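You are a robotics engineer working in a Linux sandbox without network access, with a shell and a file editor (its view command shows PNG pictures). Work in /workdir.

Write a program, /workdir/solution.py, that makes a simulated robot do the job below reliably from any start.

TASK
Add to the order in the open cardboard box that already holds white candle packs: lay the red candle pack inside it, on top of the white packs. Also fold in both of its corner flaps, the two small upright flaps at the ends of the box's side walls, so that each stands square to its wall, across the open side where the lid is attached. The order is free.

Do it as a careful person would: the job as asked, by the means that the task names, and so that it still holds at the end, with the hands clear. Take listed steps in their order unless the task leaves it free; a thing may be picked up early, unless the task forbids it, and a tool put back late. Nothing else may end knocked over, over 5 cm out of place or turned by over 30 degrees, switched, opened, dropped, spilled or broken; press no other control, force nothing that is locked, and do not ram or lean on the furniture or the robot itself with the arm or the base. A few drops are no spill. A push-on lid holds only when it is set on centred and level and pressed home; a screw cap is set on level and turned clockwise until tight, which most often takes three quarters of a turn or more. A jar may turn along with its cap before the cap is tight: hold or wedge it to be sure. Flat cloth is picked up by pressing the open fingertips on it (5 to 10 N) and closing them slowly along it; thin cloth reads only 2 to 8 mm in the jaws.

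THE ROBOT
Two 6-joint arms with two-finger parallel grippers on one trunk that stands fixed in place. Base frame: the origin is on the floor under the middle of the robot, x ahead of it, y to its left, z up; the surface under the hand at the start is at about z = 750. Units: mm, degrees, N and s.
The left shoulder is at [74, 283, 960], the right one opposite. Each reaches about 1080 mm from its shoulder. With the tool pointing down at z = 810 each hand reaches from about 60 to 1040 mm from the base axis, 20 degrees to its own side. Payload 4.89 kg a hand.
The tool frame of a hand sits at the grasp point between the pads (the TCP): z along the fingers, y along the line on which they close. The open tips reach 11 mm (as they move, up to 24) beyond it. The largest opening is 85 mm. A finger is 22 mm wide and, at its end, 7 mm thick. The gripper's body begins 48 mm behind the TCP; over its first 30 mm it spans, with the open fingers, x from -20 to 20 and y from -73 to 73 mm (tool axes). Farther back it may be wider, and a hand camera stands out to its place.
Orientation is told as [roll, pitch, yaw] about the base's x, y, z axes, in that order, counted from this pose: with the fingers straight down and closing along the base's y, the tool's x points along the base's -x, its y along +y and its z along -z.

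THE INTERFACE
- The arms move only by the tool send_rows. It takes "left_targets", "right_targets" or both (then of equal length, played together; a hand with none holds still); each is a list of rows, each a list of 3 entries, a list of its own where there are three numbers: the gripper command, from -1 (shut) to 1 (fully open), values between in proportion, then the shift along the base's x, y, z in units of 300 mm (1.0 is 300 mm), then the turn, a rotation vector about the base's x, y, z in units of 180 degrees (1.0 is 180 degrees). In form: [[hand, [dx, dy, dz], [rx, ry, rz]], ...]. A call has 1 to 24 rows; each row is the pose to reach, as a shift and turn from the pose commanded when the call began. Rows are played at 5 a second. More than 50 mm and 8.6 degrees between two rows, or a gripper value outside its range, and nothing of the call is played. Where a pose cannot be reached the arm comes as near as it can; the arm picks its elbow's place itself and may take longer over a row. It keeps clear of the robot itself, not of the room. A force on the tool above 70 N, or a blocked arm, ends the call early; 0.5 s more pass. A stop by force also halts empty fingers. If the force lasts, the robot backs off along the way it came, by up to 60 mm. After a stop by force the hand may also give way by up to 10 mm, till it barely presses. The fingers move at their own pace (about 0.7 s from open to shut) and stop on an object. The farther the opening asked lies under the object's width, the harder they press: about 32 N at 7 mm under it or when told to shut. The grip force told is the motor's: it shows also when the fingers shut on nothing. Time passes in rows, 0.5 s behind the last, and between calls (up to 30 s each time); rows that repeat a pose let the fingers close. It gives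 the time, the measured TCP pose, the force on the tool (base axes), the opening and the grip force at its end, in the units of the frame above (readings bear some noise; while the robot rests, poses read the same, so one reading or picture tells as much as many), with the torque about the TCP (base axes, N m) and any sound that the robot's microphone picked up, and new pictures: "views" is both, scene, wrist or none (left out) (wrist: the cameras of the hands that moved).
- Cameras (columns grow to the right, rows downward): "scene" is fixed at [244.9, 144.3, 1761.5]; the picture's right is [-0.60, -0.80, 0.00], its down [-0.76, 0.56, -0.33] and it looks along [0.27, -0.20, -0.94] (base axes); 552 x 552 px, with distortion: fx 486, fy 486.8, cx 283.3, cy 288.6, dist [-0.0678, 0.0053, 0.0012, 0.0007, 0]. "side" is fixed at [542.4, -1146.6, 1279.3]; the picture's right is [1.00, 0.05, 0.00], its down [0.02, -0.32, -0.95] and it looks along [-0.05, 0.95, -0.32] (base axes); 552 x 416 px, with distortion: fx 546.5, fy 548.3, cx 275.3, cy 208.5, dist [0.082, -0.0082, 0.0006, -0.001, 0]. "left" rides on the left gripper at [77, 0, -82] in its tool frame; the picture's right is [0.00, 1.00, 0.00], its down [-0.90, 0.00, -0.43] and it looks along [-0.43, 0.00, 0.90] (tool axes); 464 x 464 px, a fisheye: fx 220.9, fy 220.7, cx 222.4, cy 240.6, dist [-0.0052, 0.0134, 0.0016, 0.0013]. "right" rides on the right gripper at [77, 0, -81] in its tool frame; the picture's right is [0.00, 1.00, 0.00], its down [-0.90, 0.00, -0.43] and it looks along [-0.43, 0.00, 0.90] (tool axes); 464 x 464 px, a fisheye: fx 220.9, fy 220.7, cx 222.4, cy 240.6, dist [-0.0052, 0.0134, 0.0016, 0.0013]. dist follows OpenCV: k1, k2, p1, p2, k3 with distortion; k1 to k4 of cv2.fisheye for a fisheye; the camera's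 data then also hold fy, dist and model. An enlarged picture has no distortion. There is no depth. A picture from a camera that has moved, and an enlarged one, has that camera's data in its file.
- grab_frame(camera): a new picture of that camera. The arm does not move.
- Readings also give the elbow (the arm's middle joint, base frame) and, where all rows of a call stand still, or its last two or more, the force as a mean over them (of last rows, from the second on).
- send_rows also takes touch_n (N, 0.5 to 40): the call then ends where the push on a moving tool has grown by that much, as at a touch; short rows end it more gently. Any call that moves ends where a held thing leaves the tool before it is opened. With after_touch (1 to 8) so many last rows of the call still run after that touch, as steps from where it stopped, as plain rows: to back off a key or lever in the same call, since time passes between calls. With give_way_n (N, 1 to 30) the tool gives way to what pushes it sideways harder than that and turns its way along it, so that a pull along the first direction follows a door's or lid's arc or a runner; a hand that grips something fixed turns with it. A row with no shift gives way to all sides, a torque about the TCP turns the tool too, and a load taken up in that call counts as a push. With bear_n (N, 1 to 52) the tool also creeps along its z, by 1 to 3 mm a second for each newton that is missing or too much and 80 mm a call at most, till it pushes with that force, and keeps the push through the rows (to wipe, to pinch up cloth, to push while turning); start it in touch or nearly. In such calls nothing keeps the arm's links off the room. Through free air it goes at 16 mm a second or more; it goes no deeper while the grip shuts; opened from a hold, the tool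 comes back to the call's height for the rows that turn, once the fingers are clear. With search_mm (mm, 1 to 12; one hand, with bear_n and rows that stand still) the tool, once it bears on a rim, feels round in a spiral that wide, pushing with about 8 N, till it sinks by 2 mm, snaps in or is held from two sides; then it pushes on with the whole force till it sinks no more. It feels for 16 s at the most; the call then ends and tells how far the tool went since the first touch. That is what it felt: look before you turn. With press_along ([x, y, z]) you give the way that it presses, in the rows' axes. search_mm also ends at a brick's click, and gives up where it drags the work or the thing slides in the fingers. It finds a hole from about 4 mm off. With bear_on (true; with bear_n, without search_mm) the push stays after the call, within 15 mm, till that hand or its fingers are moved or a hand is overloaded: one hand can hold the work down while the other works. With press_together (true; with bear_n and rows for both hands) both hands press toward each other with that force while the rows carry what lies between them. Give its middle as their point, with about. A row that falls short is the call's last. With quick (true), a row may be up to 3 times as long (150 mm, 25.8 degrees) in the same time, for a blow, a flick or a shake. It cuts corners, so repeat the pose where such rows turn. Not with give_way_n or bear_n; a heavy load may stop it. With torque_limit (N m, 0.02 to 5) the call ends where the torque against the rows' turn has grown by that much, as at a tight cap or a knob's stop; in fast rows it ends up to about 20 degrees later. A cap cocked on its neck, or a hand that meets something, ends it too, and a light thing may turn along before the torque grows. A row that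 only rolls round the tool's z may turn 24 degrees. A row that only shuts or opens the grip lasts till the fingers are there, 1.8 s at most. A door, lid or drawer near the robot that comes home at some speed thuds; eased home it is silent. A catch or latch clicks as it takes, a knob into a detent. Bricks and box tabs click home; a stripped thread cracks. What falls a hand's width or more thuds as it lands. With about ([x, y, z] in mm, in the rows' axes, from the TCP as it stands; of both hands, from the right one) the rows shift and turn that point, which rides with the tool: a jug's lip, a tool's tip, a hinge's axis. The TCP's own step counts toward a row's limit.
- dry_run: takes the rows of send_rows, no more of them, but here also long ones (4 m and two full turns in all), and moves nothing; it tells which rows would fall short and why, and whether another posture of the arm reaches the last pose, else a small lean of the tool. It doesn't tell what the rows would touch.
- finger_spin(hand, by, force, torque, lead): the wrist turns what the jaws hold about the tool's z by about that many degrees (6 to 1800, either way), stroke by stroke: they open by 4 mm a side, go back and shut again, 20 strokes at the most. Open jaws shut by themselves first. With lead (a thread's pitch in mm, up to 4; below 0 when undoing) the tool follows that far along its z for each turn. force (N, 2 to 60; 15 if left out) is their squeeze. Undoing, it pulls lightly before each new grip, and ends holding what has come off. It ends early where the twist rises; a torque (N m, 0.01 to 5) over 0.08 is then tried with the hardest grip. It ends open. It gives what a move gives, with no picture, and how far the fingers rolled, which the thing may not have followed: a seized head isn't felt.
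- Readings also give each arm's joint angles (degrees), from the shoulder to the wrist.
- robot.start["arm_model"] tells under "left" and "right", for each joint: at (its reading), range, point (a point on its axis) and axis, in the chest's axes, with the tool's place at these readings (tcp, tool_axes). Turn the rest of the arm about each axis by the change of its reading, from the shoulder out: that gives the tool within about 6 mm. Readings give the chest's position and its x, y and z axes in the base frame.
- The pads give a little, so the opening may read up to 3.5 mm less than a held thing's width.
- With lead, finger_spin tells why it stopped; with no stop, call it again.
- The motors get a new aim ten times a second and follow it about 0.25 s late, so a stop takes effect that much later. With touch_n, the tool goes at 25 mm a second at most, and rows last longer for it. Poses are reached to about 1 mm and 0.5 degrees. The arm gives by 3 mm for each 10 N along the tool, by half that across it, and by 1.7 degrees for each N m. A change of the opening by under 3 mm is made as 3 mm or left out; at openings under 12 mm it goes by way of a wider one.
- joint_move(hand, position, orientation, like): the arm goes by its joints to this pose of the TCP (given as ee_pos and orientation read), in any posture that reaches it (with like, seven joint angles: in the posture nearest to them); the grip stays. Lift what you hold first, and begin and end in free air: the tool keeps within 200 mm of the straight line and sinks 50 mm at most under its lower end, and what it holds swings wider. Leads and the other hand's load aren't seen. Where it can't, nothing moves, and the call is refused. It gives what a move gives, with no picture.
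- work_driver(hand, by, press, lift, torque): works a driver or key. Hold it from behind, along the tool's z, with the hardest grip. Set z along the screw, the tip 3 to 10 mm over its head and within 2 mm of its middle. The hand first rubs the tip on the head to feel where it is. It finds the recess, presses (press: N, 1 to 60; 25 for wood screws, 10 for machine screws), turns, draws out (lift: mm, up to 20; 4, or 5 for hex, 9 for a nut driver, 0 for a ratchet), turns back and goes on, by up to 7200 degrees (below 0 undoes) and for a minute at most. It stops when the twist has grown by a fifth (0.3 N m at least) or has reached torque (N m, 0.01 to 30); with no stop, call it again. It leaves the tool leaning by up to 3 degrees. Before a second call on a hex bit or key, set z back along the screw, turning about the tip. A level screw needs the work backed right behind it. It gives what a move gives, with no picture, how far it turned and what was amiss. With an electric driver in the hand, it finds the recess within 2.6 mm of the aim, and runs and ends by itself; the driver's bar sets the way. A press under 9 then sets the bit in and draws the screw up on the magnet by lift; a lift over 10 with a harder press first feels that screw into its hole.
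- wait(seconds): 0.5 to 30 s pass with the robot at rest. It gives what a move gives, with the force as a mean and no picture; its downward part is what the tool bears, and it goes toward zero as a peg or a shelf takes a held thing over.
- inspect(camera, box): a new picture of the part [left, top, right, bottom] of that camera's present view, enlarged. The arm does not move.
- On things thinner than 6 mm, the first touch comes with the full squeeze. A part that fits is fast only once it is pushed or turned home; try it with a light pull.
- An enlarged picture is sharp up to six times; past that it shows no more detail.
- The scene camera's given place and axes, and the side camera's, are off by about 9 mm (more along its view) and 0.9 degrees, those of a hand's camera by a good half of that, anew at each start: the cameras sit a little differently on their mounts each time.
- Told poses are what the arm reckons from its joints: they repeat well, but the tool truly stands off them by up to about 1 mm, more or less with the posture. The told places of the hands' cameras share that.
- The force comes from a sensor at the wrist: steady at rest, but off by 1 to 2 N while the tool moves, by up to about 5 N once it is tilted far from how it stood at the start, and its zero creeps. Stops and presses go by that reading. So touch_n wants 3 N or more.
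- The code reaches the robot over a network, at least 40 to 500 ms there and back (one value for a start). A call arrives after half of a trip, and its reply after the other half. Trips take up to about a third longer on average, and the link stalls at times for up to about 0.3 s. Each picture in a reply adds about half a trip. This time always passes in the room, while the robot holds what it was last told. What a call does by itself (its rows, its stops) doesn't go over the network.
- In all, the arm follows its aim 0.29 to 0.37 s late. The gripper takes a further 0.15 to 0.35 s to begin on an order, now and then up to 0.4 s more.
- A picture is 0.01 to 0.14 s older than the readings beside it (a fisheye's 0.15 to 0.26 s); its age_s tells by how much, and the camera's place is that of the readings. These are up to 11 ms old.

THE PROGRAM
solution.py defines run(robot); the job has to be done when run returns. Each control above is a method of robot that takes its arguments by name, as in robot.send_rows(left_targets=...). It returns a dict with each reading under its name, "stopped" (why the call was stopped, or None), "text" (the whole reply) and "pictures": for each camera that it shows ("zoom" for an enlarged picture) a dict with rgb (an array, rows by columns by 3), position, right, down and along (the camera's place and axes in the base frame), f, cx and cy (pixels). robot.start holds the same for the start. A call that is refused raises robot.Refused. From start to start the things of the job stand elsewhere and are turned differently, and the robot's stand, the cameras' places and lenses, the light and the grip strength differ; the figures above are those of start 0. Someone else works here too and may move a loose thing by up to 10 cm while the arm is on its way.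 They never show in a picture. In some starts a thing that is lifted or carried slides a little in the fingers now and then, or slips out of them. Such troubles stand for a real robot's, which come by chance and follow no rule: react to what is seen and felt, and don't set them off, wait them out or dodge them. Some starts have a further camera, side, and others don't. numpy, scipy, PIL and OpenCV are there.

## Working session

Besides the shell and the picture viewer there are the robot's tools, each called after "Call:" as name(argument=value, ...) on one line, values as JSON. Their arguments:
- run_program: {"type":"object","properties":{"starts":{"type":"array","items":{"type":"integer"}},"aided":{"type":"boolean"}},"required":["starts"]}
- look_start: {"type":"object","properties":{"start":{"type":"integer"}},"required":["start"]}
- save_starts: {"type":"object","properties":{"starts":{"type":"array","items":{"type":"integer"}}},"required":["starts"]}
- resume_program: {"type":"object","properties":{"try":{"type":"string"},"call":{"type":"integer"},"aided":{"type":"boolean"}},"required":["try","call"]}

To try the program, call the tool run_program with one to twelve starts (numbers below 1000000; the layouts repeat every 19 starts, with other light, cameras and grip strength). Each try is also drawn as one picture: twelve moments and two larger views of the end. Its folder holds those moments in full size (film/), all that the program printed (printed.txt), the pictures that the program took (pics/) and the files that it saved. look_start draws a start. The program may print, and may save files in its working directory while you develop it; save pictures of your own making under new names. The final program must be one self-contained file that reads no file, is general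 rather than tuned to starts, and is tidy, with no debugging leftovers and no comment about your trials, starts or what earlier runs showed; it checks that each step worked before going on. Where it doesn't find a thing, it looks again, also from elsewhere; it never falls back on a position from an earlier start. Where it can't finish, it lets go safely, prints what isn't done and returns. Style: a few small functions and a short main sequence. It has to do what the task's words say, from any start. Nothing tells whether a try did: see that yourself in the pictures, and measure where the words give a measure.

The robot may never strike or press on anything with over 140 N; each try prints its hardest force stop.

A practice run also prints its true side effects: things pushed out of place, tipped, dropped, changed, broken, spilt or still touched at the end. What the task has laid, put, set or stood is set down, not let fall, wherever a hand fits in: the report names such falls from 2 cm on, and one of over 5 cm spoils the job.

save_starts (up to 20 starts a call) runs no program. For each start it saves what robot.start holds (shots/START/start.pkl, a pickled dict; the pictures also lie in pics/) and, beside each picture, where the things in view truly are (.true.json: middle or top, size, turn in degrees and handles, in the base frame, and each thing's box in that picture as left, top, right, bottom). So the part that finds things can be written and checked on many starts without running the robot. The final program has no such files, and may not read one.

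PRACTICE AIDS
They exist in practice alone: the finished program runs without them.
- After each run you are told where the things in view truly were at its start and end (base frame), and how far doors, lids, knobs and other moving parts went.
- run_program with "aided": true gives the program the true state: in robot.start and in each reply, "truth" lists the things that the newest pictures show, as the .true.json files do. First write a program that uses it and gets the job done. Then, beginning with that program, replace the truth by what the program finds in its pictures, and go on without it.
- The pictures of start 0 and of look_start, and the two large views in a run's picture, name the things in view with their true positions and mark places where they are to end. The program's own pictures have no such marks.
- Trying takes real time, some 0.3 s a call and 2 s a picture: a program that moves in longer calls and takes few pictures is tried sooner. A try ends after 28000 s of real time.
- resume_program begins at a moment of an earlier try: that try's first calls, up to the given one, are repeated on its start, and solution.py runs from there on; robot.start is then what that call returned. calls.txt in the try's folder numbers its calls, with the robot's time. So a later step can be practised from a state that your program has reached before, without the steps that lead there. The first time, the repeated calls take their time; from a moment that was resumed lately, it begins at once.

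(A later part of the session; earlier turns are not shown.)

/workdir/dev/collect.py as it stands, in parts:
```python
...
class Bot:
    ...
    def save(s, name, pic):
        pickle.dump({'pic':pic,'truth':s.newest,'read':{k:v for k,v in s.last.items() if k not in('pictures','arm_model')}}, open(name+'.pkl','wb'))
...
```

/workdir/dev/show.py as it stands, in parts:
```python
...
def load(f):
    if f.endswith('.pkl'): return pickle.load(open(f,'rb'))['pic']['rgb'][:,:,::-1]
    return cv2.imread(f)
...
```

```bash
cd /workdir && cat solution.py
```

```text
"""Lays the red candle pack on the white packs in the open box and folds in its corner flaps.

A pose is [x, y, z, yaw, pitch, roll] in mm and degrees. The box's frame lies under the middle of
its floor, with y toward the lid; the pack's lies under its middle, with y along its label.
"""
from collections import namedtuple

import cv2
import numpy as np
from scipy.ndimage import map_coordinates
from scipy.optimize import least_squares
from scipy.spatial.transform import Rotation

OPEN, SHUT = 85.0, 0.0
TABLE = 750.0
CLEAR = TABLE + 110  # at this height the hand carries the pack over the box's rim
EASY_YAW = -60  # the hand has most room to turn about this yaw
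LEANS = (0, -15, 15, -30)  # pitches of the hand for gripping; leaning outward, it reaches farther
PARKED = (380, -560, 1080, 0, 0, 0)
BENCH, BENCH_SPAN = (600, -45, TABLE, 0, 0, 0), 380  # the part of the bench that is searched
LOOKOUTS = [(x, y, TABLE + 230, EASY_YAW, 0, 0) for x in (680, 420) for y in (80, -170)]

# Sizes of the things.
BOX_SIDE, BOX_FRONT, BOX_HIGH, WHITE_TOP = 103.5, -87.5, 70.0, 19.0
HINGE_X, HINGE_Y, FLAP_STOP = 102.5, 79.0, 94.0
OUTSIDE_FLAP, INSIDE_FLAP = 11.5, 13.5  # how far the TCP is from a flap that the fingers touch
FLAPS = {"left": -1, "right": 1}
PACK_LONG, PACK_WIDE, PACK_HIGH = 80.0, 75.0, 17.0
CANDLE_X, CANDLE_Y, CANDLE_RADIUS, LABEL_RADIUS, LABEL_STRETCH = 20.0, 18.8, 18.0, 27.3, 10.7

# In the box's frame: poses of the hand for looking, and those of a pack caught on the front wall.
FLAP_VIEW = (0, 65, 155, -90, 0, 0)
MOUNT_VIEWS = [(0, -40, 190, -90, 0, 0), (15, 10, 175, -20, 0, 0),
               (0, 0, 150, -90, 25, 0), (-15, 10, 175, -160, 0, 0)]
PERCHES = [(0, -82, BOX_HIGH, -90, 0, 0), (0, -45, 40, -90, -35, 0)]


class Trouble(Exception):
    """A step that could not be done."""


# Geometry

def rotation(pose):
    return Rotation.from_euler("xyz", np.asarray(pose)[:2:-1], degrees=True)


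def angles_of(turn):
    return turn.as_euler("xyz", degrees=True)[::-1]


def placed(frame, points):
    return np.asarray(points) @ rotation(frame).as_matrix().T + frame[:3]


def composed(frame, pose):
    """Takes a pose out of a frame."""
    return np.r_[placed(frame, pose[:3]), angles_of(rotation(frame) * rotation(pose))]


def relative(frame, pose):
    """Takes a pose into a frame."""
    back = rotation(frame).inv()
    return np.r_[back.apply(pose[:3] - frame[:3]), angles_of(back * rotation(pose))]


def wrapped(angle, period, about):
    return (angle - about + period / 2) % period - period / 2 + about


def at_height(pose, z):
    return np.r_[pose[:2], z, pose[3:]]


def level(pose):
    return np.r_[pose[:4], 0, 0]


def apart(a, b):
    return np.linalg.norm(a[:2] - b[:2])


def off_walls(x, y):
    """How far a point in the box's frame lies outside its walls; below zero inside."""
    return np.maximum(np.abs(x) - BOX_SIDE, np.abs(y) + BOX_FRONT)


# How things look: a pattern of coloured and plain areas, and an outline of points with normals

def off_candles(x, y):
    return np.hypot(np.abs(x) - CANDLE_X, np.abs(y) - CANDLE_Y) - CANDLE_RADIUS


def off_label(x, y):
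    return np.hypot(x, np.maximum(np.abs(y) - LABEL_STRETCH, 0)) - LABEL_RADIUS


def pack_pattern(x, y):
    candles, label = off_candles(x, y), off_label(x, y)
    return [(candles < -1) & (label > 1)], [label < -1, (candles > 3) & (candles < 12)]


def box_pattern(x, y):
    def area(x0, x1, y0, y1):
        return (np.abs(x) >= x0) & (np.abs(x) <= x1) & (y >= y0) & (y <= y1)

    lid, walls = area(0, 95, 90, 200), area(95, 105, -80, 75) | area(0, 100, -88, -78)
    packs, table = area(30, 80, -60, 65), area(150, 175, -90, 100) | area(0, 110, -160, -135)
    return [lid, walls], [packs, table]


def pack_outline():
    a = np.radians(np.arange(2.5, 360, 5))
    ring = np.c_[np.cos(a), np.sin(a), 0 * a]
    rims = np.vstack([np.hstack([CANDLE_RADIUS * ring + [x, y, PACK_HIGH - 1], ring])
                      for x in (-CANDLE_X, CANDLE_X) for y in (-CANDLE_Y, CANDLE_Y)])
    label = np.hstack([LABEL_RADIUS * ring + [0, 0, PACK_HIGH], -ring])
    label[:, 1] += LABEL_STRETCH * np.sign(ring[:, 1])
    return np.vstack([rims[off_label(*rims.T[:2]) > 3], label[off_candles(*label.T[:2]) < -3]])


def top_edge(a, b, outward, count):
    return np.linspace((*a, BOX_HIGH, *outward, 0), (*b, BOX_HIGH, *outward, 0), count)


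def box_outline():
    sides = [top_edge((s * BOX_SIDE, -68), (s * BOX_SIDE, 72), (s, 0), 30) for s in (-1, 1)]
    front = [top_edge((s * 20, BOX_FRONT), (s * 90, BOX_FRONT), (0, -1), 20) for s in (-1, 1)]
    return np.vstack(sides + front)


# The pattern, of that radius and at height top, is searched in steps of cell and yaw_step over the
# period of its symmetry. The outline is then fitted, within freedom, in a picture taken from view.
Thing = namedtuple("Thing", "name colour faintest pattern radius top cell period yaw_step "
                            "outline freedom least_fit view")
BOX = Thing("open box", colour="card", faintest=0.25, pattern=box_pattern, radius=230, top=15,
            cell=4.5, period=360, yaw_step=3, outline=box_outline(),
            freedom=(30, 30, 15, 10, 0, 0), least_fit=0.75, view=(0, -90, 190, -90, 0, 0))
PACK = Thing("red candle pack", colour="red", faintest=0.1, pattern=pack_pattern, radius=60,
             top=PACK_HIGH, cell=2.2, period=180, yaw_step=6, outline=pack_outline(),
             freedom=(20, 20, 20, 20, 10, 10), least_fit=0.55, view=(0, 0, 120, 0, 0, 0))


# Vision

def prepared(pic, mount):
    """The picture with its brightness and with how much it looks like card and like red wax."""
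    r, g, b = np.moveaxis(cv2.GaussianBlur(pic["rgb"].astype(np.float32), (0, 0), 0.7), -1, 0)
    return dict(pic, mount=mount, grey=(r + g + b) / 3, card=r - b, red=r - 2 * g + b)


def project(pic, points):
    """Pixels of points, allowing for the small shift and turn of the camera on its mount."""
    q = (points - pic["position"]) @ np.array([pic["right"], pic["down"], pic["along"]]).T
    x, y, z = np.moveaxis(q + pic["mount"][:3] + np.cross(np.radians(pic["mount"][3:]), q), -1, 0)
    k = pic["dist"]
    if pic["model"] == "fisheye":
        r = np.hypot(x, y) + 1e-9
        t = np.arctan2(r, z)
        s = t * (1 + k[0] * t**2 + k[1] * t**4 + k[2] * t**6 + k[3] * t**8) / r
        u, v = x * s, y * s
    else:
        x, y = np.clip([x, y] / np.maximum(z, 1.0), -1.2, 1.2)
        r2 = x * x + y * y
        s = 1 + k[0] * r2 + k[1] * r2**2 + k[4] * r2**3
        u = x * s + 2 * k[2] * x * y + k[3] * (r2 + 2 * x * x)
        v = y * s + 2 * k[3] * x * y + k[2] * (r2 + 2 * y * y)
    return np.stack([pic["cx"] + pic["f"] * u, pic["cy"] + pic["fy"] * v], -1)


def sample(image, pixels):
    return map_coordinates(image, [pixels[..., 1], pixels[..., 0]], order=1, mode="nearest")


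def spot(pic, thing, plane, span):
    """The rough pose in a plane, near its origin, where a thing's pattern fits best, or None."""
    def grid(extent):
        n = int(extent / thing.cell)
        return np.mgrid[-n:n + 1, -n:n + 1] * thing.cell

    (x, y), (u, v) = grid(span + thing.radius), grid(thing.radius)
    pixels = project(pic, placed(plane, np.stack([x, y, 0 * x + thing.top], -1)))
    tint = np.clip((pic[thing.colour] / (pic["grey"] + 20) - thing.faintest) / 0.2, 0, 1)
    plan = sample(tint, pixels).astype(np.float32)
    plan[((pixels < 0) | (pixels >= tint.shape[::-1])).any(-1)] = 0.3
    best, pose = 0.2, None
    for yaw in np.arange(-thing.period / 2, thing.period / 2, thing.yaw_step):
        c, s = np.cos(np.radians(yaw)), np.sin(np.radians(yaw))
        areas = zip((plan, 1 - plan), thing.pattern(c * u + s * v, c * v - s * u))
        scores = np.prod([cv2.matchTemplate(image, np.float32(part / part.sum()), cv2.TM_CCORR)
                          for image, parts in areas for part in parts], 0)
        if scores.max() > best:
            i, j = np.add(np.unravel_index(scores.argmax(), scores.shape), len(u) // 2)
            best, pose = scores.max(), composed(plane, (x[i, j], y[i, j], 0, yaw, 0, 0))
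    return pose


def find_edges(pic, colour, outline, pose, reach):
    """For each point of an outline, the steepest fall of a colour within reach pixels of it."""
    points, outward = outline[:, :3], outline[:, 3:]
    at, along, out = (project(pic, placed(pose, points + shift))
                      for shift in (0, np.cross([0, 0, 1], outward), outward))
    normal = (along - at)[:, ::-1] * [1, -1]
    normal *= (np.sign(np.sum(normal * (out - at), 1)) / np.linalg.norm(normal, axis=1))[:, None]
    steps = np.arange(-reach - 1, reach + 1.01, 0.25)
    profile = sample(pic[colour], at[:, None] + steps[:, None] * normal[:, None])
    fall = profile[:, :-8] - profile[:, 8:]
    return at + steps[4:-4][fall.argmax(1), None] * normal, normal, fall.max(1) > 8


def fit(pics, colour, outline, pose, freedom, mount_freedom=(0,) * 6, reaches=(12, 8, 5, 3)):
    """Fits an outline to pictures; gives its pose, the camera's mount and the share that fits."""
    start, spread = np.r_[pose, pics[0]["mount"]], np.r_[freedom, mount_freedom]

    def state(change):
        values = start + change * spread
        return values[:6], [dict(pic, mount=values[6:]) for pic in pics]

    def misses(change):
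        pose, views = state(change)
        points = placed(pose, outline[:, :3])
        return np.concatenate([np.where(seen, np.sum((project(view, points) - at) * normal, 1), 99)
                               for view, (at, normal, seen) in zip(views, edges)])

    change = np.zeros(12)
    for reach in reaches:
        pose, views = state(change)
        edges = [find_edges(view, colour, outline, pose, reach) for view in views]
        soft = reach / 3
        change = least_squares(lambda c: np.r_[soft * np.arctan(misses(c) / soft), c], change).x
    pose, views = state(change)
    return pose, views[0]["mount"], np.mean(np.abs(misses(change)) < 1.2)


def locate(pic, thing, near):
    """The exact pose of a thing in a close picture, or None."""
    rough = spot(pic, thing, near, 130)
    if rough is None:
        return None
    pose, _, share = fit([pic], thing.colour, thing.outline, rough, thing.freedom)
    return pose if share > thing.least_fit else None


def still_there(pic, box):
    """Whether the front part of the box shows where the box was seen before."""
    front = BOX.outline[BOX.outline[:, 1] < -25]
    _, _, share = fit([pic], BOX.colour, front, box, BOX.freedom, reaches=(6, 3))
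    return share > 0.8


def flap_angle(pic, box, side):
    """The angle of a flap whose top edge shows against the white packs; None if farther out."""
    hinge = composed(box, (side * HINGE_X, HINGE_Y, 0, side * 88, 0, 0))
    top = top_edge((-side, 32), (-side, 67), (-side, 0), 30)
    pose, _, share = fit([pic], BOX.colour, top, hinge, (0.1, 0.1, 0, 10, 0, 0), reaches=(9, 5, 3))
    angle = side * relative(box, pose)[3]
    return angle if share > 0.6 and angle > 78 else None


# Motion

class Hand:
    """One arm with its gripper and camera, and the poses in which it last saw things."""

    def __init__(self, robot, side):
        self.robot, self.side, self.reading = robot, side, robot.start
        self.opening, self.mount, self.seen = OPEN, np.zeros(6), {}
        self.home = self.gripped_at = self.pose

    @staticmethod
    def unwound(pose):
        """The pose with its yaw within the wrist's travel."""
        return np.r_[pose[:3], wrapped(pose[3], 360, -25), pose[4:]]

    def read(self, name):
        return self.reading[f"{self.side}_{name}"]

    @property
    def pose(self):
        return self.unwound(np.r_[self.read("ee_pos"), self.read("orientation")[::-1]])

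    @property
    def holding(self):
        return SHUT < self.opening < min(OPEN, self.read("finger_gap") - 2)

    def rows(self, poses):
        here = self.pose
        return {f"{self.side}_targets": [
            [2 * self.opening / OPEN - 1, ((pose[:3] - here[:3]) / 300).tolist(),
             ((rotation(pose) * rotation(here).inv()).as_rotvec() / np.pi).tolist()]
            for pose in poses]}

    def reaches(self, pose):
        return "fall short" not in self.robot.dry_run(**self.rows([pose]))["text"]

    def follow(self, poses, **options):
        """Goes through the poses; tells whether the hand got to the last one unhindered."""
        for first in range(0, len(poses), 20):
            part = poses[first:first + 20]
            self.reading = self.robot.send_rows(**self.rows(part), **options)
            if self.reading["stopped"] or np.linalg.norm(self.pose[:3] - part[-1][:3]) > 5:
                return False
        return True

    def move(self, goal, step=42, **options):
        """Goes straight to a pose, in rows of at most step mm."""
        goal = self.unwound(goal)
        way = np.abs(goal - self.pose)
        count = int(max(np.linalg.norm(way[:3]) / step, way[3:].sum() / 8)) + 1
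        poses = np.linspace(self.pose, goal, count + 1)[1:]
        return way.max() < 0.5 or self.follow(poses, **options)

    def rise(self):
        return self.pose[2] > CLEAR - 3 or self.move(at_height(self.pose, CLEAR), 25)

    def travel(self, goal):
        """Goes up, across above the box's rim, and down by touch."""
        over = self.rise() and self.move(at_height(goal, max(goal[2], CLEAR)))
        return over and (goal[2] > CLEAR - 3 or self.move(goal, 5, touch_n=4))

    def grip(self, opening):
        if opening != self.opening:
            self.opening, self.gripped_at = opening, self.pose
            self.follow([self.pose] * 4)

    def look(self, camera=None):
        """A picture at rest, from the hand's own camera unless another is named."""
        name, mount = (camera, np.zeros(6)) if camera else (self.side, self.mount)
        self.reading = self.robot.wait(seconds=0.5)
        return prepared(self.robot.grab_frame(camera=name)["pictures"][name], mount)


# Finding things

def survey(hand):
    """Where the scene camera shows the box and the pack, with the hand out of its way."""
    hand.travel(hand.home)
    pic = hand.look("scene")
    return {thing.name: spot(pic, thing, BENCH, BENCH_SPAN) for thing in (BOX, PACK)}


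def sightings(hand, thing):
    """Poses in which a thing may be, the likeliest first; looks round for more as needed."""
    yield hand.seen[thing.name]
    if thing is PACK:
        yield from (composed(hand.seen[BOX.name], perch) for perch in PERCHES)
    yield survey(hand)[thing.name]
    for lookout in LOOKOUTS:
        hand.travel(lookout)
        yield spot(hand.look(), thing, BENCH, BENCH_SPAN)


def find(hand, thing):
    """Looks at a thing from right above it and gives its pose."""
    for count, guess in enumerate(sightings(hand, thing)):
        for _ in range(3):
            if guess is None:
                break
            base = np.r_[guess[:3], wrapped(guess[3], thing.period, EASY_YAW), 0, 0]
            hand.travel(composed(base, thing.view) + [0, 0, 20 * (count % 3), 0, 0, 0])
            pose = locate(hand.look(), thing, guess)
            if pose is not None and apart(pose, guess) < 50:
                hand.seen[thing.name] = pose
                return pose
            guess = pose
    raise Trouble(f"the {thing.name} was not found")


def calibrate(hand):
    """Finds how the hand's camera sits on its mount, from several views of the box."""
    for _ in range(3):
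        box, pics = at_height(find(hand, BOX), TABLE), []
        for view in MOUNT_VIEWS:
            hand.travel(composed(box, view))
            pics.append(hand.look())
        box, mount, share = fit(pics, BOX.colour, BOX.outline, box, (50, 50, 0, 10, 0, 0),
                                (6, 6, 15, 0.6, 0.6, 0.6), (20, 14, 8, 4, 3))
        if share > 0.8:
            hand.mount, hand.seen[BOX.name] = mount, box
            return
    raise Trouble("the views of the open box do not agree")


# The pack

def grasp_pose(pack, turn, lean):
    """The hand at the pack, with the pads flat on two of its sides and the fingers leaning."""
    pose = composed(pack, (0, 0, PACK_HIGH + 0.5 + abs(lean) / 10, turn, 0, 0))
    return np.r_[pose[:4], lean, pose[5] if abs(pose[5]) > 4 else 0]


def cramped(box, pose):
    """Whether the open gripper would come down on a wall of the box."""
    body = np.vstack([np.linspace((x, -73, 0), (x, 73, 0), 30) for x in (-20, 20)])
    return np.abs(off_walls(*placed(relative(box, pose), body).T[:2]) + 3).min() < 5


def grasps(hand, box, pack):
    """The turns and leans of the hand with which it can take the pack, the roomiest first."""
    turns = [round(wrapped(pack[3] + turn, 180, EASY_YAW) - pack[3]) for turn in (0, 90)]
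    poses = {(turn, lean): grasp_pose(pack, turn, lean) for lean in LEANS for turn in turns}
    usable = [grasp for grasp, pose in poses.items()
              if abs(pose[5]) < 20 and hand.reaches(at_height(pose, CLEAR))]
    return sorted(usable, key=lambda grasp: cramped(box, poses[grasp]))


def line_up(hand, turn, lean):
    """Steers the open hand to just above the pack; tells whether the pack shows below it."""
    above = np.array([0, 0, 32, 0, 0, 0])
    hand.travel(grasp_pose(hand.seen[PACK.name], turn, lean) + above)
    for _ in range(5):
        pack = locate(hand.look(), PACK, hand.seen[PACK.name])
        if pack is None:
            return False
        hand.seen[PACK.name], goal = pack, grasp_pose(pack, turn, lean)
        if apart(goal, hand.pose) > 20:
            return False
        if apart(goal, hand.pose) < 2 and abs(relative(goal, hand.pose)[3]) < 3:
            break
        hand.move(goal + above, 5, touch_n=4)
    return True


def pick_up(hand, turn, lean, by_feel):
    """Grips the pack, by feel if the closest look may miss it; tells whether it holds the pack."""
    if not line_up(hand, turn, lean) and not by_feel:
        return False
    goal = grasp_pose(hand.seen[PACK.name], turn, lean)
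    if apart(goal, hand.pose) > 20 or not hand.move(goal, 5, touch_n=4):
        return False
    width = PACK_LONG if turn % 180 else PACK_WIDE
    hand.grip(width - 5)
    return abs(hand.read("finger_gap") - width) < 2.5


def carry_in(hand):
    """Carries the held pack squarely across the front wall to the middle of the box."""
    box = hand.seen[BOX.name]
    grasp = relative(hand.seen[PACK.name], hand.pose)
    lean = np.clip(grasp[4], -30, 30) if abs(grasp[4]) > 4 else 0
    if off_walls(*relative(box, hand.pose)[:2]) > 10:
        hand.travel(composed(box, (-20, -145, CLEAR - TABLE, -90, lean, 0)))
        if hand.holding and not still_there(hand.look(), box):
            box = find(hand, BOX)
    if hand.holding:
        hand.travel(composed(box, (0, 0, CLEAR - TABLE, -90, lean, 0)))


def set_down(hand, height):
    """Lowers the held pack by touch and lets go; tells whether it rested at about that height."""
    for z, step in ((height + 18, 5), (TABLE + 5, 1.5)):
        if hand.holding:
            hand.move(at_height(hand.pose, z), step, touch_n=3.5)
    rested = hand.holding and abs(hand.pose[2] - height) < 15
    hand.grip(OPEN)
    return rested


def lies_in(box, pack):
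    """Whether the pack lies flat on the white packs, clear of the box's walls."""
    x, y, z, _, pitch, roll = relative(box, pack)
    return off_walls(x, y) < -40 and abs(z - WHITE_TOP) < 6 and np.hypot(pitch, roll) < 7


def lay_pack(hand):
    """Lays the pack on the white packs unless it lies there; one that fell in is laid anew."""
    fallen, misses = False, 0
    for _ in range(10):
        pack, box = find(hand, PACK), hand.seen[BOX.name]
        if lies_in(box, pack) and not fallen:
            return
        choices = grasps(hand, box, pack)
        if not choices:
            raise Trouble("the hand does not reach the pack")
        if pick_up(hand, *choices[misses // 2 % len(choices)], by_feel=misses % 2):
            carry_in(hand)
            fallen, misses = not set_down(hand, TABLE + WHITE_TOP + PACK_HIGH), 0
            hand.seen[PACK.name] = level(at_height(hand.pose, TABLE + WHITE_TOP / 2))
        else:
            misses += 1
            hand.grip(OPEN)
    raise Trouble("the pack could not be gripped or did not stay in the fingers")


# The flaps

def push_flap(hand, box, side, start, end):
    """Sweeps the shut fingertips round a flap's hinge, so that they take it to the end angle."""
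    def beside(angle, spare=0):
        flap = composed(box, (side * HINGE_X, HINGE_Y, BOX_HIGH, side * angle, 0, 0))
        gap = OUTSIDE_FLAP + spare if end > start else -INSIDE_FLAP - spare
        return composed(flap, (side * gap, 53, 0, -90 - side * angle, 0, 0))

    hand.grip(SHUT)
    if hand.travel(beside(start)):
        hand.follow([beside(a) for a in np.linspace(start, end, int(abs(end - start) / 4.5) + 2)])
        hand.move(beside(end, spare=6))
    hand.rise()


def crooked_flaps(hand):
    """The angles of the flaps that do not stand square to their walls."""
    hand.grip(OPEN)
    box = find(hand, BOX)
    hand.travel(composed(box, FLAP_VIEW))
    pic = hand.look()
    angles = {name: flap_angle(pic, box, side) for name, side in FLAPS.items()}
    return {name: angle for name, angle in angles.items() if angle is None or abs(angle - 90) > 2}


def fold_flaps(hand):
    """Pushes the flaps in and measures them, pushing on or back until both stand square."""
    aims, crooked = dict.fromkeys(FLAPS, 90), crooked_flaps(hand)
    for attempt in range(4):
        for name, angle in crooked.items():
            if angle is None:
                start, end = 10 - 10 * attempt, aims[name]
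            elif angle < 90:
                aims[name] = min(aims[name] + 90 - angle, FLAP_STOP)
                start, end = angle - 12, aims[name]
            else:
                start, end = angle + 12, 90
            push_flap(hand, hand.seen[BOX.name], FLAPS[name], start, end)
        crooked = crooked_flaps(hand)
        if not crooked:
            return
    raise Trouble(" and ".join(f"the {name} corner flap is not square" for name in crooked))


# The job

def done(step, hand, goal):
    """Does a step; if it fails, says which goal is missed and puts back what the hand holds."""
    try:
        step(hand)
    except (Trouble, hand.robot.Refused) as trouble:
        print(f"Not done: {goal} ({trouble})")
        if hand.holding:
            rest = hand.gripped_at
            hand.travel(at_height(rest, CLEAR))
            set_down(hand, rest[2])
        return False
    return True


def run(robot):
    Hand(robot, "right").travel(PARKED)
    hand = Hand(robot, "left")
    hand.seen = survey(hand)
    if done(calibrate, hand, "laying the red pack and folding the corner flaps"):
        laid = done(lay_pack, hand, "laying the red pack")
        folded = done(fold_flaps, hand, "folding the corner flaps")
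        if laid and done(lay_pack, hand, "keeping the red pack in place") and folded:
            print("The red pack lies on the white packs and both corner flaps stand square.")
    hand.travel(hand.home)
```

```bash
cd /workdir && head -5 runs/018_start1008/calls.txt; for d in runs/018_start1008 runs/018_start1007 runs/018_start1009 runs/018_start1010 runs/019_start1017 runs/019_start1020 runs/019_start1024 runs/019_start1037; do echo "== $d"; awk '{n=$4; sub(/\(.*/,"",n); c=(n=="send_rows")?"m":(n=="wait")?"":(n=="grab_frame")?"P":(n=="dry_run")?"d":n; printf "%s", c} END{print ""}' $d/calls.txt; done; for d in runs/018_* runs/019_*; do cmp -s $d/solution.py solution.py && echo -n "same " || echo -n "DIFF "; done
```

```text
1 3.4 s send_rows
2 4.7 s wait
3 5.1 s grab_frame
4 9.2 s send_rows
5 10.5 s wait
== runs/018_start1008
mPmPmPmPmPmPmPddddddddmmPmmmmPmmmmmmPmPmPmmmmmmmmmmmmmPmPmPm
== runs/018_start1007
mPmPmPmPmPmPmmPddddddddmmPmmmmPmmmmmmPmPmPmmmmmmmmmmmmmPmPmPm
== runs/018_start1009
mPmPmPmPmPmPmPddddddddmmPmmmmmPddddddddmmPmmmmPmmmmmmPmPmPmmmmmmmmmmmmmPmPmPm
== runs/018_start1010
mPmPmPmPmPmPmPddddddddmmPmmPddddddddmmPmmmmPmmmmmmPmPmPmmmmmmmmmmmmmPmPmPm
== runs/019_start1017
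mPPmPmPmPmPmPmPmmPddddddddmmPmmmmPmmmmmmPmPmPmmmmmmmmmmmmmPmPmPm
== runs/019_start1020
mPmPmPmPmPmPmPddddddddmmPmmPddddddddmmPmmmmPmmmmmmPmPmPmmmmmmmmmmmmmPmPmmmmmmmmPmPmPm
== runs/019_start1024
mPmPmPmPmPmPmPddddddddmmPmmPddddddddmmPmmmmPmmmmmmPmPmPmmmmmmmmmmmmmPmPmPm
== runs/019_start1037
mPmPmPmPmPmPmPddddddddmmPmmPddddddddmmPmmmmPmmmmmmPmPmPmmmmmmmmmmmmmPmPmPm
same same same same same same same same same same same same same same same same same same same same 
```

View /workdir/runs/018_start1009/film.png

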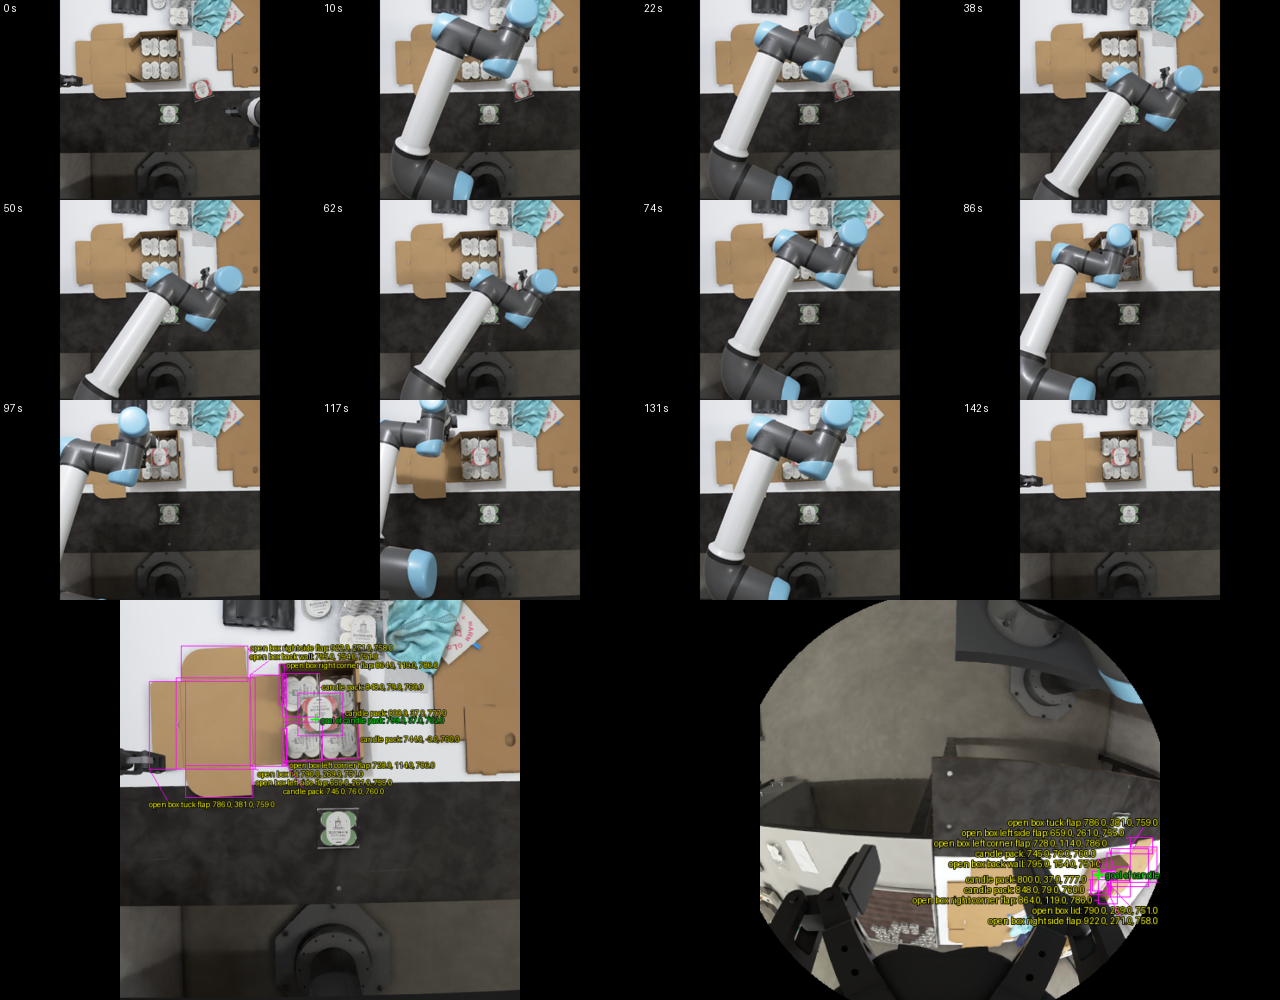

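View /workdir/runs/019_start1020/film.png

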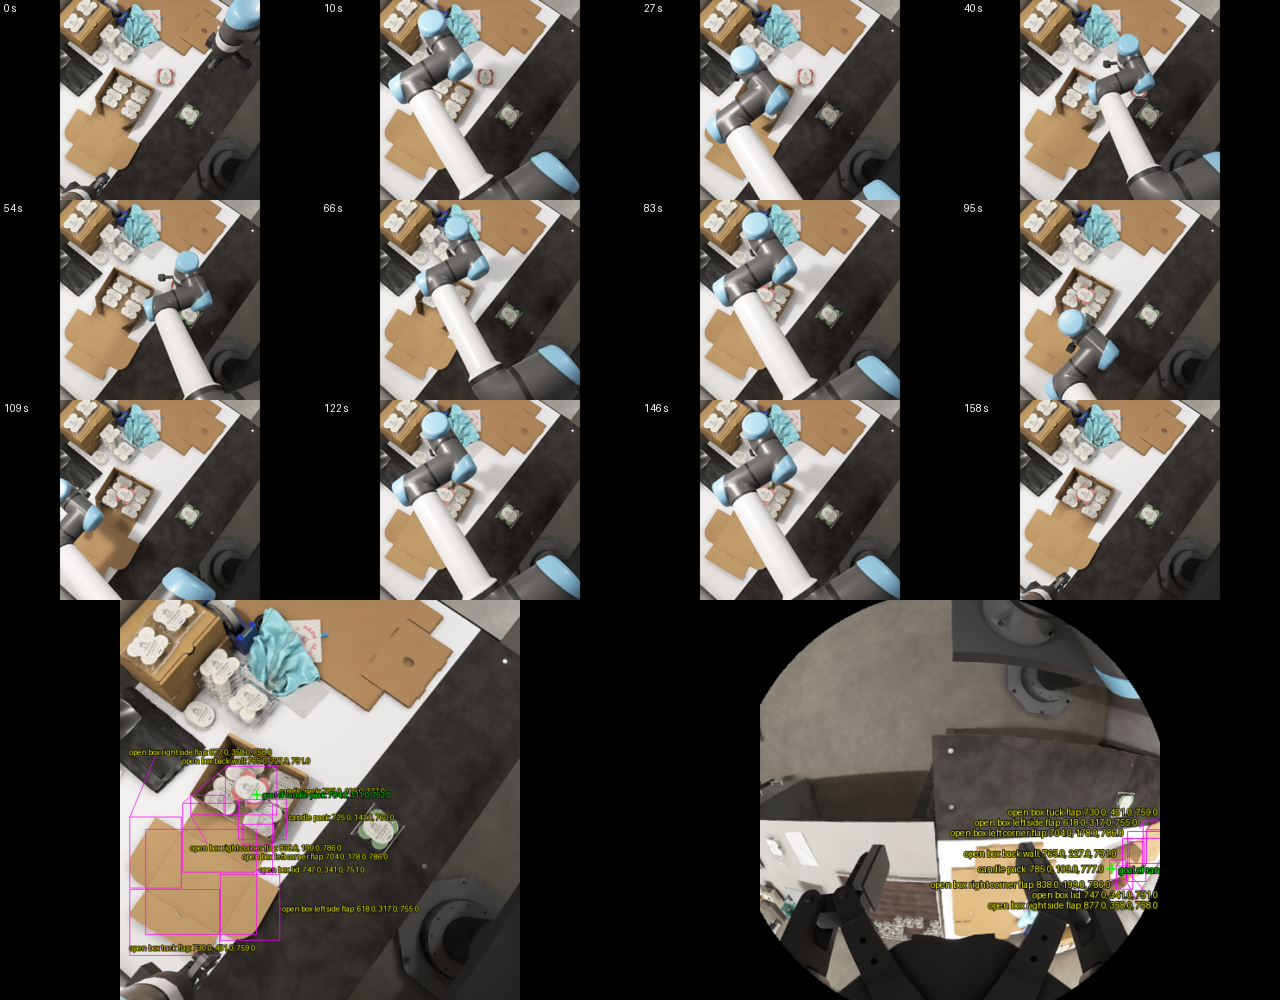

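```bash
cd /workdir && for d in runs/018_start1008 runs/018_start1009 runs/018_start1010; do echo "== $d"; sed -n 28,58p $d/calls.txt | tr '\n' ';'; echo; done; ls runs/018_start1009/pics runs/018_start1009/film; python3 - <<'E'
import glob, json
from PIL import Image, ImageDraw
runs=['018_start1009','018_start1010','019_start1020','019_start1024','019_start1037']
W=310
sheet=Image.new('RGB',(4*W,len(runs)*W))
for r,n in enumerate(runs):
    fs=sorted(f for f in glob.glob(f'runs/{n}/pics/*_left.png') if not f.split('/')[-1].startswith('000'))
    for c,f in enumerate(fs[5:9]):
        im=Image.open(f).convert('RGB').resize((W,W))
        ImageDraw.Draw(im).text((4,4),n+' '+f.split('/')[-1],fill=(255,255,0))
        sheet.paste(im,(c*W,r*W))
        j=json.load(open(f.replace('.png','.json')))
        print(n,f.split('/')[-1],[round(v) for v in j['position']])
sheet.save('dev/repicks.png')
E
```

```text
== runs/018_start1008
28 38.4 s dry_run;29 38.9 s dry_run;30 40.2 s send_rows;31 43.8 s send_rows;32 45.2 s wait;33 45.7 s grab_frame;34 48.2 s send_rows;35 50.4 s send_rows;36 52.2 s send_rows;37 55.1 s send_rows;38 56.5 s wait;39 56.9 s grab_frame;40 58.8 s send_rows;41 62.2 s send_rows;42 66.2 s send_rows;43 68.4 s send_rows;44 69.9 s send_rows;45 71.1 s send_rows;46 72.5 s wait;47 72.8 s grab_frame;48 74.6 s send_rows;49 75.9 s wait;50 76.3 s grab_frame;51 78.6 s send_rows;52 79.9 s wait;53 80.3 s grab_frame;54 83.3 s send_rows;55 85.1 s send_rows;56 87.8 s send_rows;57 92.6 s send_rows;58 93.7 s send_rows;
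== runs/018_start1009
28 36.3 s dry_run;29 36.7 s dry_run;30 37.9 s send_rows;31 41.5 s send_rows;32 42.8 s wait;33 43.1 s grab_frame;34 45.6 s send_rows;35 47.9 s send_rows;36 49.9 s send_rows;37 52.0 s send_rows;38 53.2 s send_rows;39 54.5 s wait;40 54.9 s grab_frame;41 55.4 s dry_run;42 55.7 s dry_run;43 56.0 s dry_run;44 56.3 s dry_run;45 56.6 s dry_run;46 57.0 s dry_run;47 57.3 s dry_run;48 57.6 s dry_run;49 58.9 s send_rows;50 62.5 s send_rows;51 63.8 s wait;52 64.1 s grab_frame;53 66.7 s send_rows;54 69.1 s send_rows;55 70.9 s send_rows;56 72.7 s send_rows;57 74.0 s wait;58 74.3 s grab_frame;
== runs/018_start1010
28 30.6 s dry_run;29 30.7 s dry_run;30 31.6 s send_rows;31 34.9 s send_rows;32 36.0 s wait;33 36.1 s grab_frame;34 37.5 s send_rows;35 38.6 s send_rows;36 39.7 s wait;37 39.8 s grab_frame;38 40.0 s dry_run;39 40.1 s dry_run;40 40.2 s dry_run;41 40.4 s dry_run;42 40.5 s dry_run;43 40.6 s dry_run;44 40.7 s dry_run;45 40.8 s dry_run;46 41.7 s send_rows;47 45.0 s send_rows;48 46.1 s wait;49 46.2 s grab_frame;50 48.4 s send_rows;51 50.5 s send_rows;52 52.0 s send_rows;53 53.5 s send_rows;54 54.6 s wait;55 54.7 s grab_frame;56 56.2 s send_rows;57 59.3 s send_rows;58 62.9 s send_rows;
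runs/018_start1009/film:
00_0s.png
01_10s.png
02_22s.png
03_38s.png
04_50s.png
05_62s.png
06_74s.png
07_86s.png
08_97s.png
09_117s.png
10_131s.png
11_142s.png

runs/018_start1009/pics:
000_left.json
000_left.png
000_right.json
000_right.png
000_scene.json
000_scene.png
000_side.json
000_side.png
003_scene.json
003_scene.png
007_left.json
007_left.png
010_left.json
010_left.png
014_left.json
014_left.png
018_left.json
018_left.png
022_left.json
022_left.png
026_left.json
026_left.png
039_left.json
039_left.png
048_left.json
048_left.png
062_left.json
062_left.png
069_left.json
069_left.png
080_left.json
080_left.png
084_left.json
084_left.png
088_left.json
088_left.png
107_left.json
107_left.png
111_left.json
111_left.png
115_left.json
115_left.png
018_start1009 026_left.png [639, -89, 951]
018_start1009 039_left.png [633, -74, 880]
018_start1009 048_left.png [634, -74, 960]
018_start1009 062_left.png [630, -82, 881]
018_start1010 025_left.png [605, -117, 952]
018_start1010 038_left.png [609, -123, 880]
018_start1010 042_left.png [646, -63, 951]
018_start1010 056_left.png [646, -63, 879]
019_start1020 026_left.png [771, -23, 951]
019_start1020 039_left.png [761, -35, 881]
019_start1020 044_left.png [674, -28, 949]
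019_start1020 057_left.png [676, -27, 881]
019_start1024 026_left.png [489, -280, 951]
019_start1024 039_left.png [501, -273, 881]
019_start1024 044_left.png [464, -235, 951]
019_start1024 057_left.png [464, -235, 880]
019_start1037 025_left.png [599, -41, 951]
019_start1037 038_left.png [613, -38, 879]
019_start1037 042_left.png [660, -3, 951]
019_start1037 055_left.png [661, -3, 880]
```

View /workdir/dev/repicks.png

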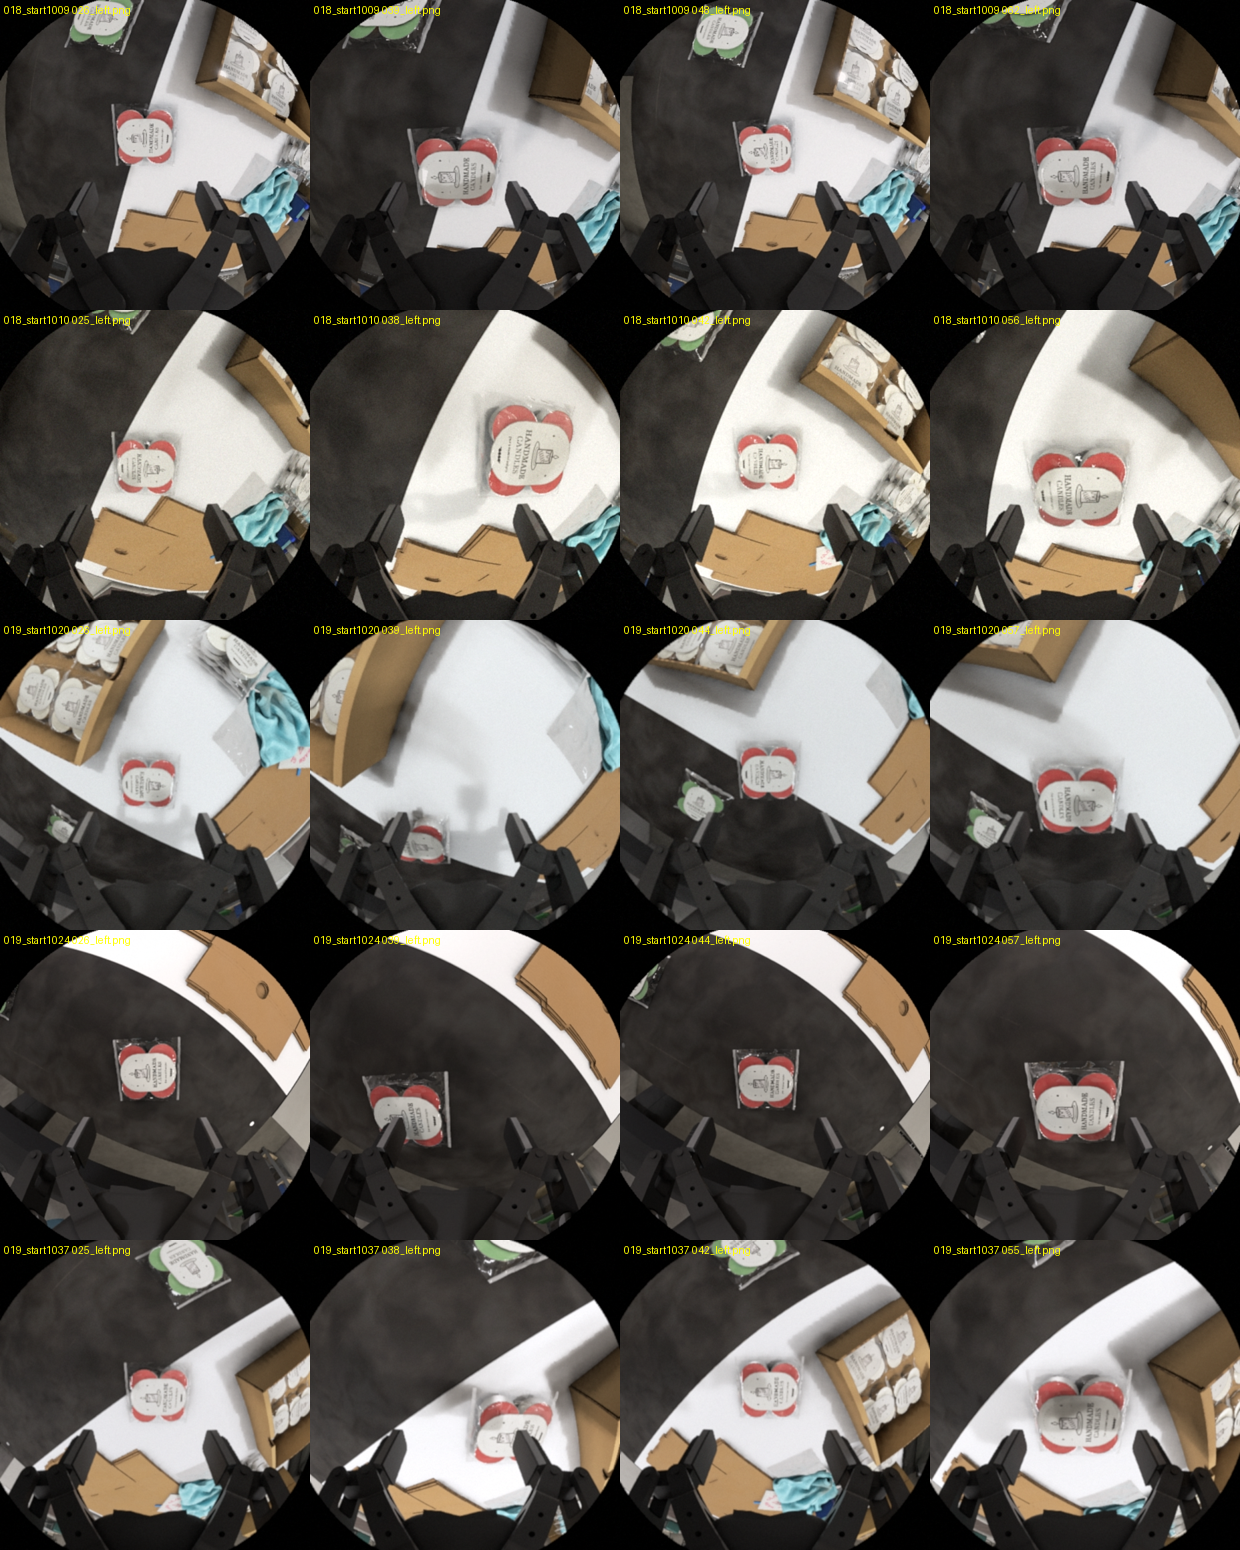

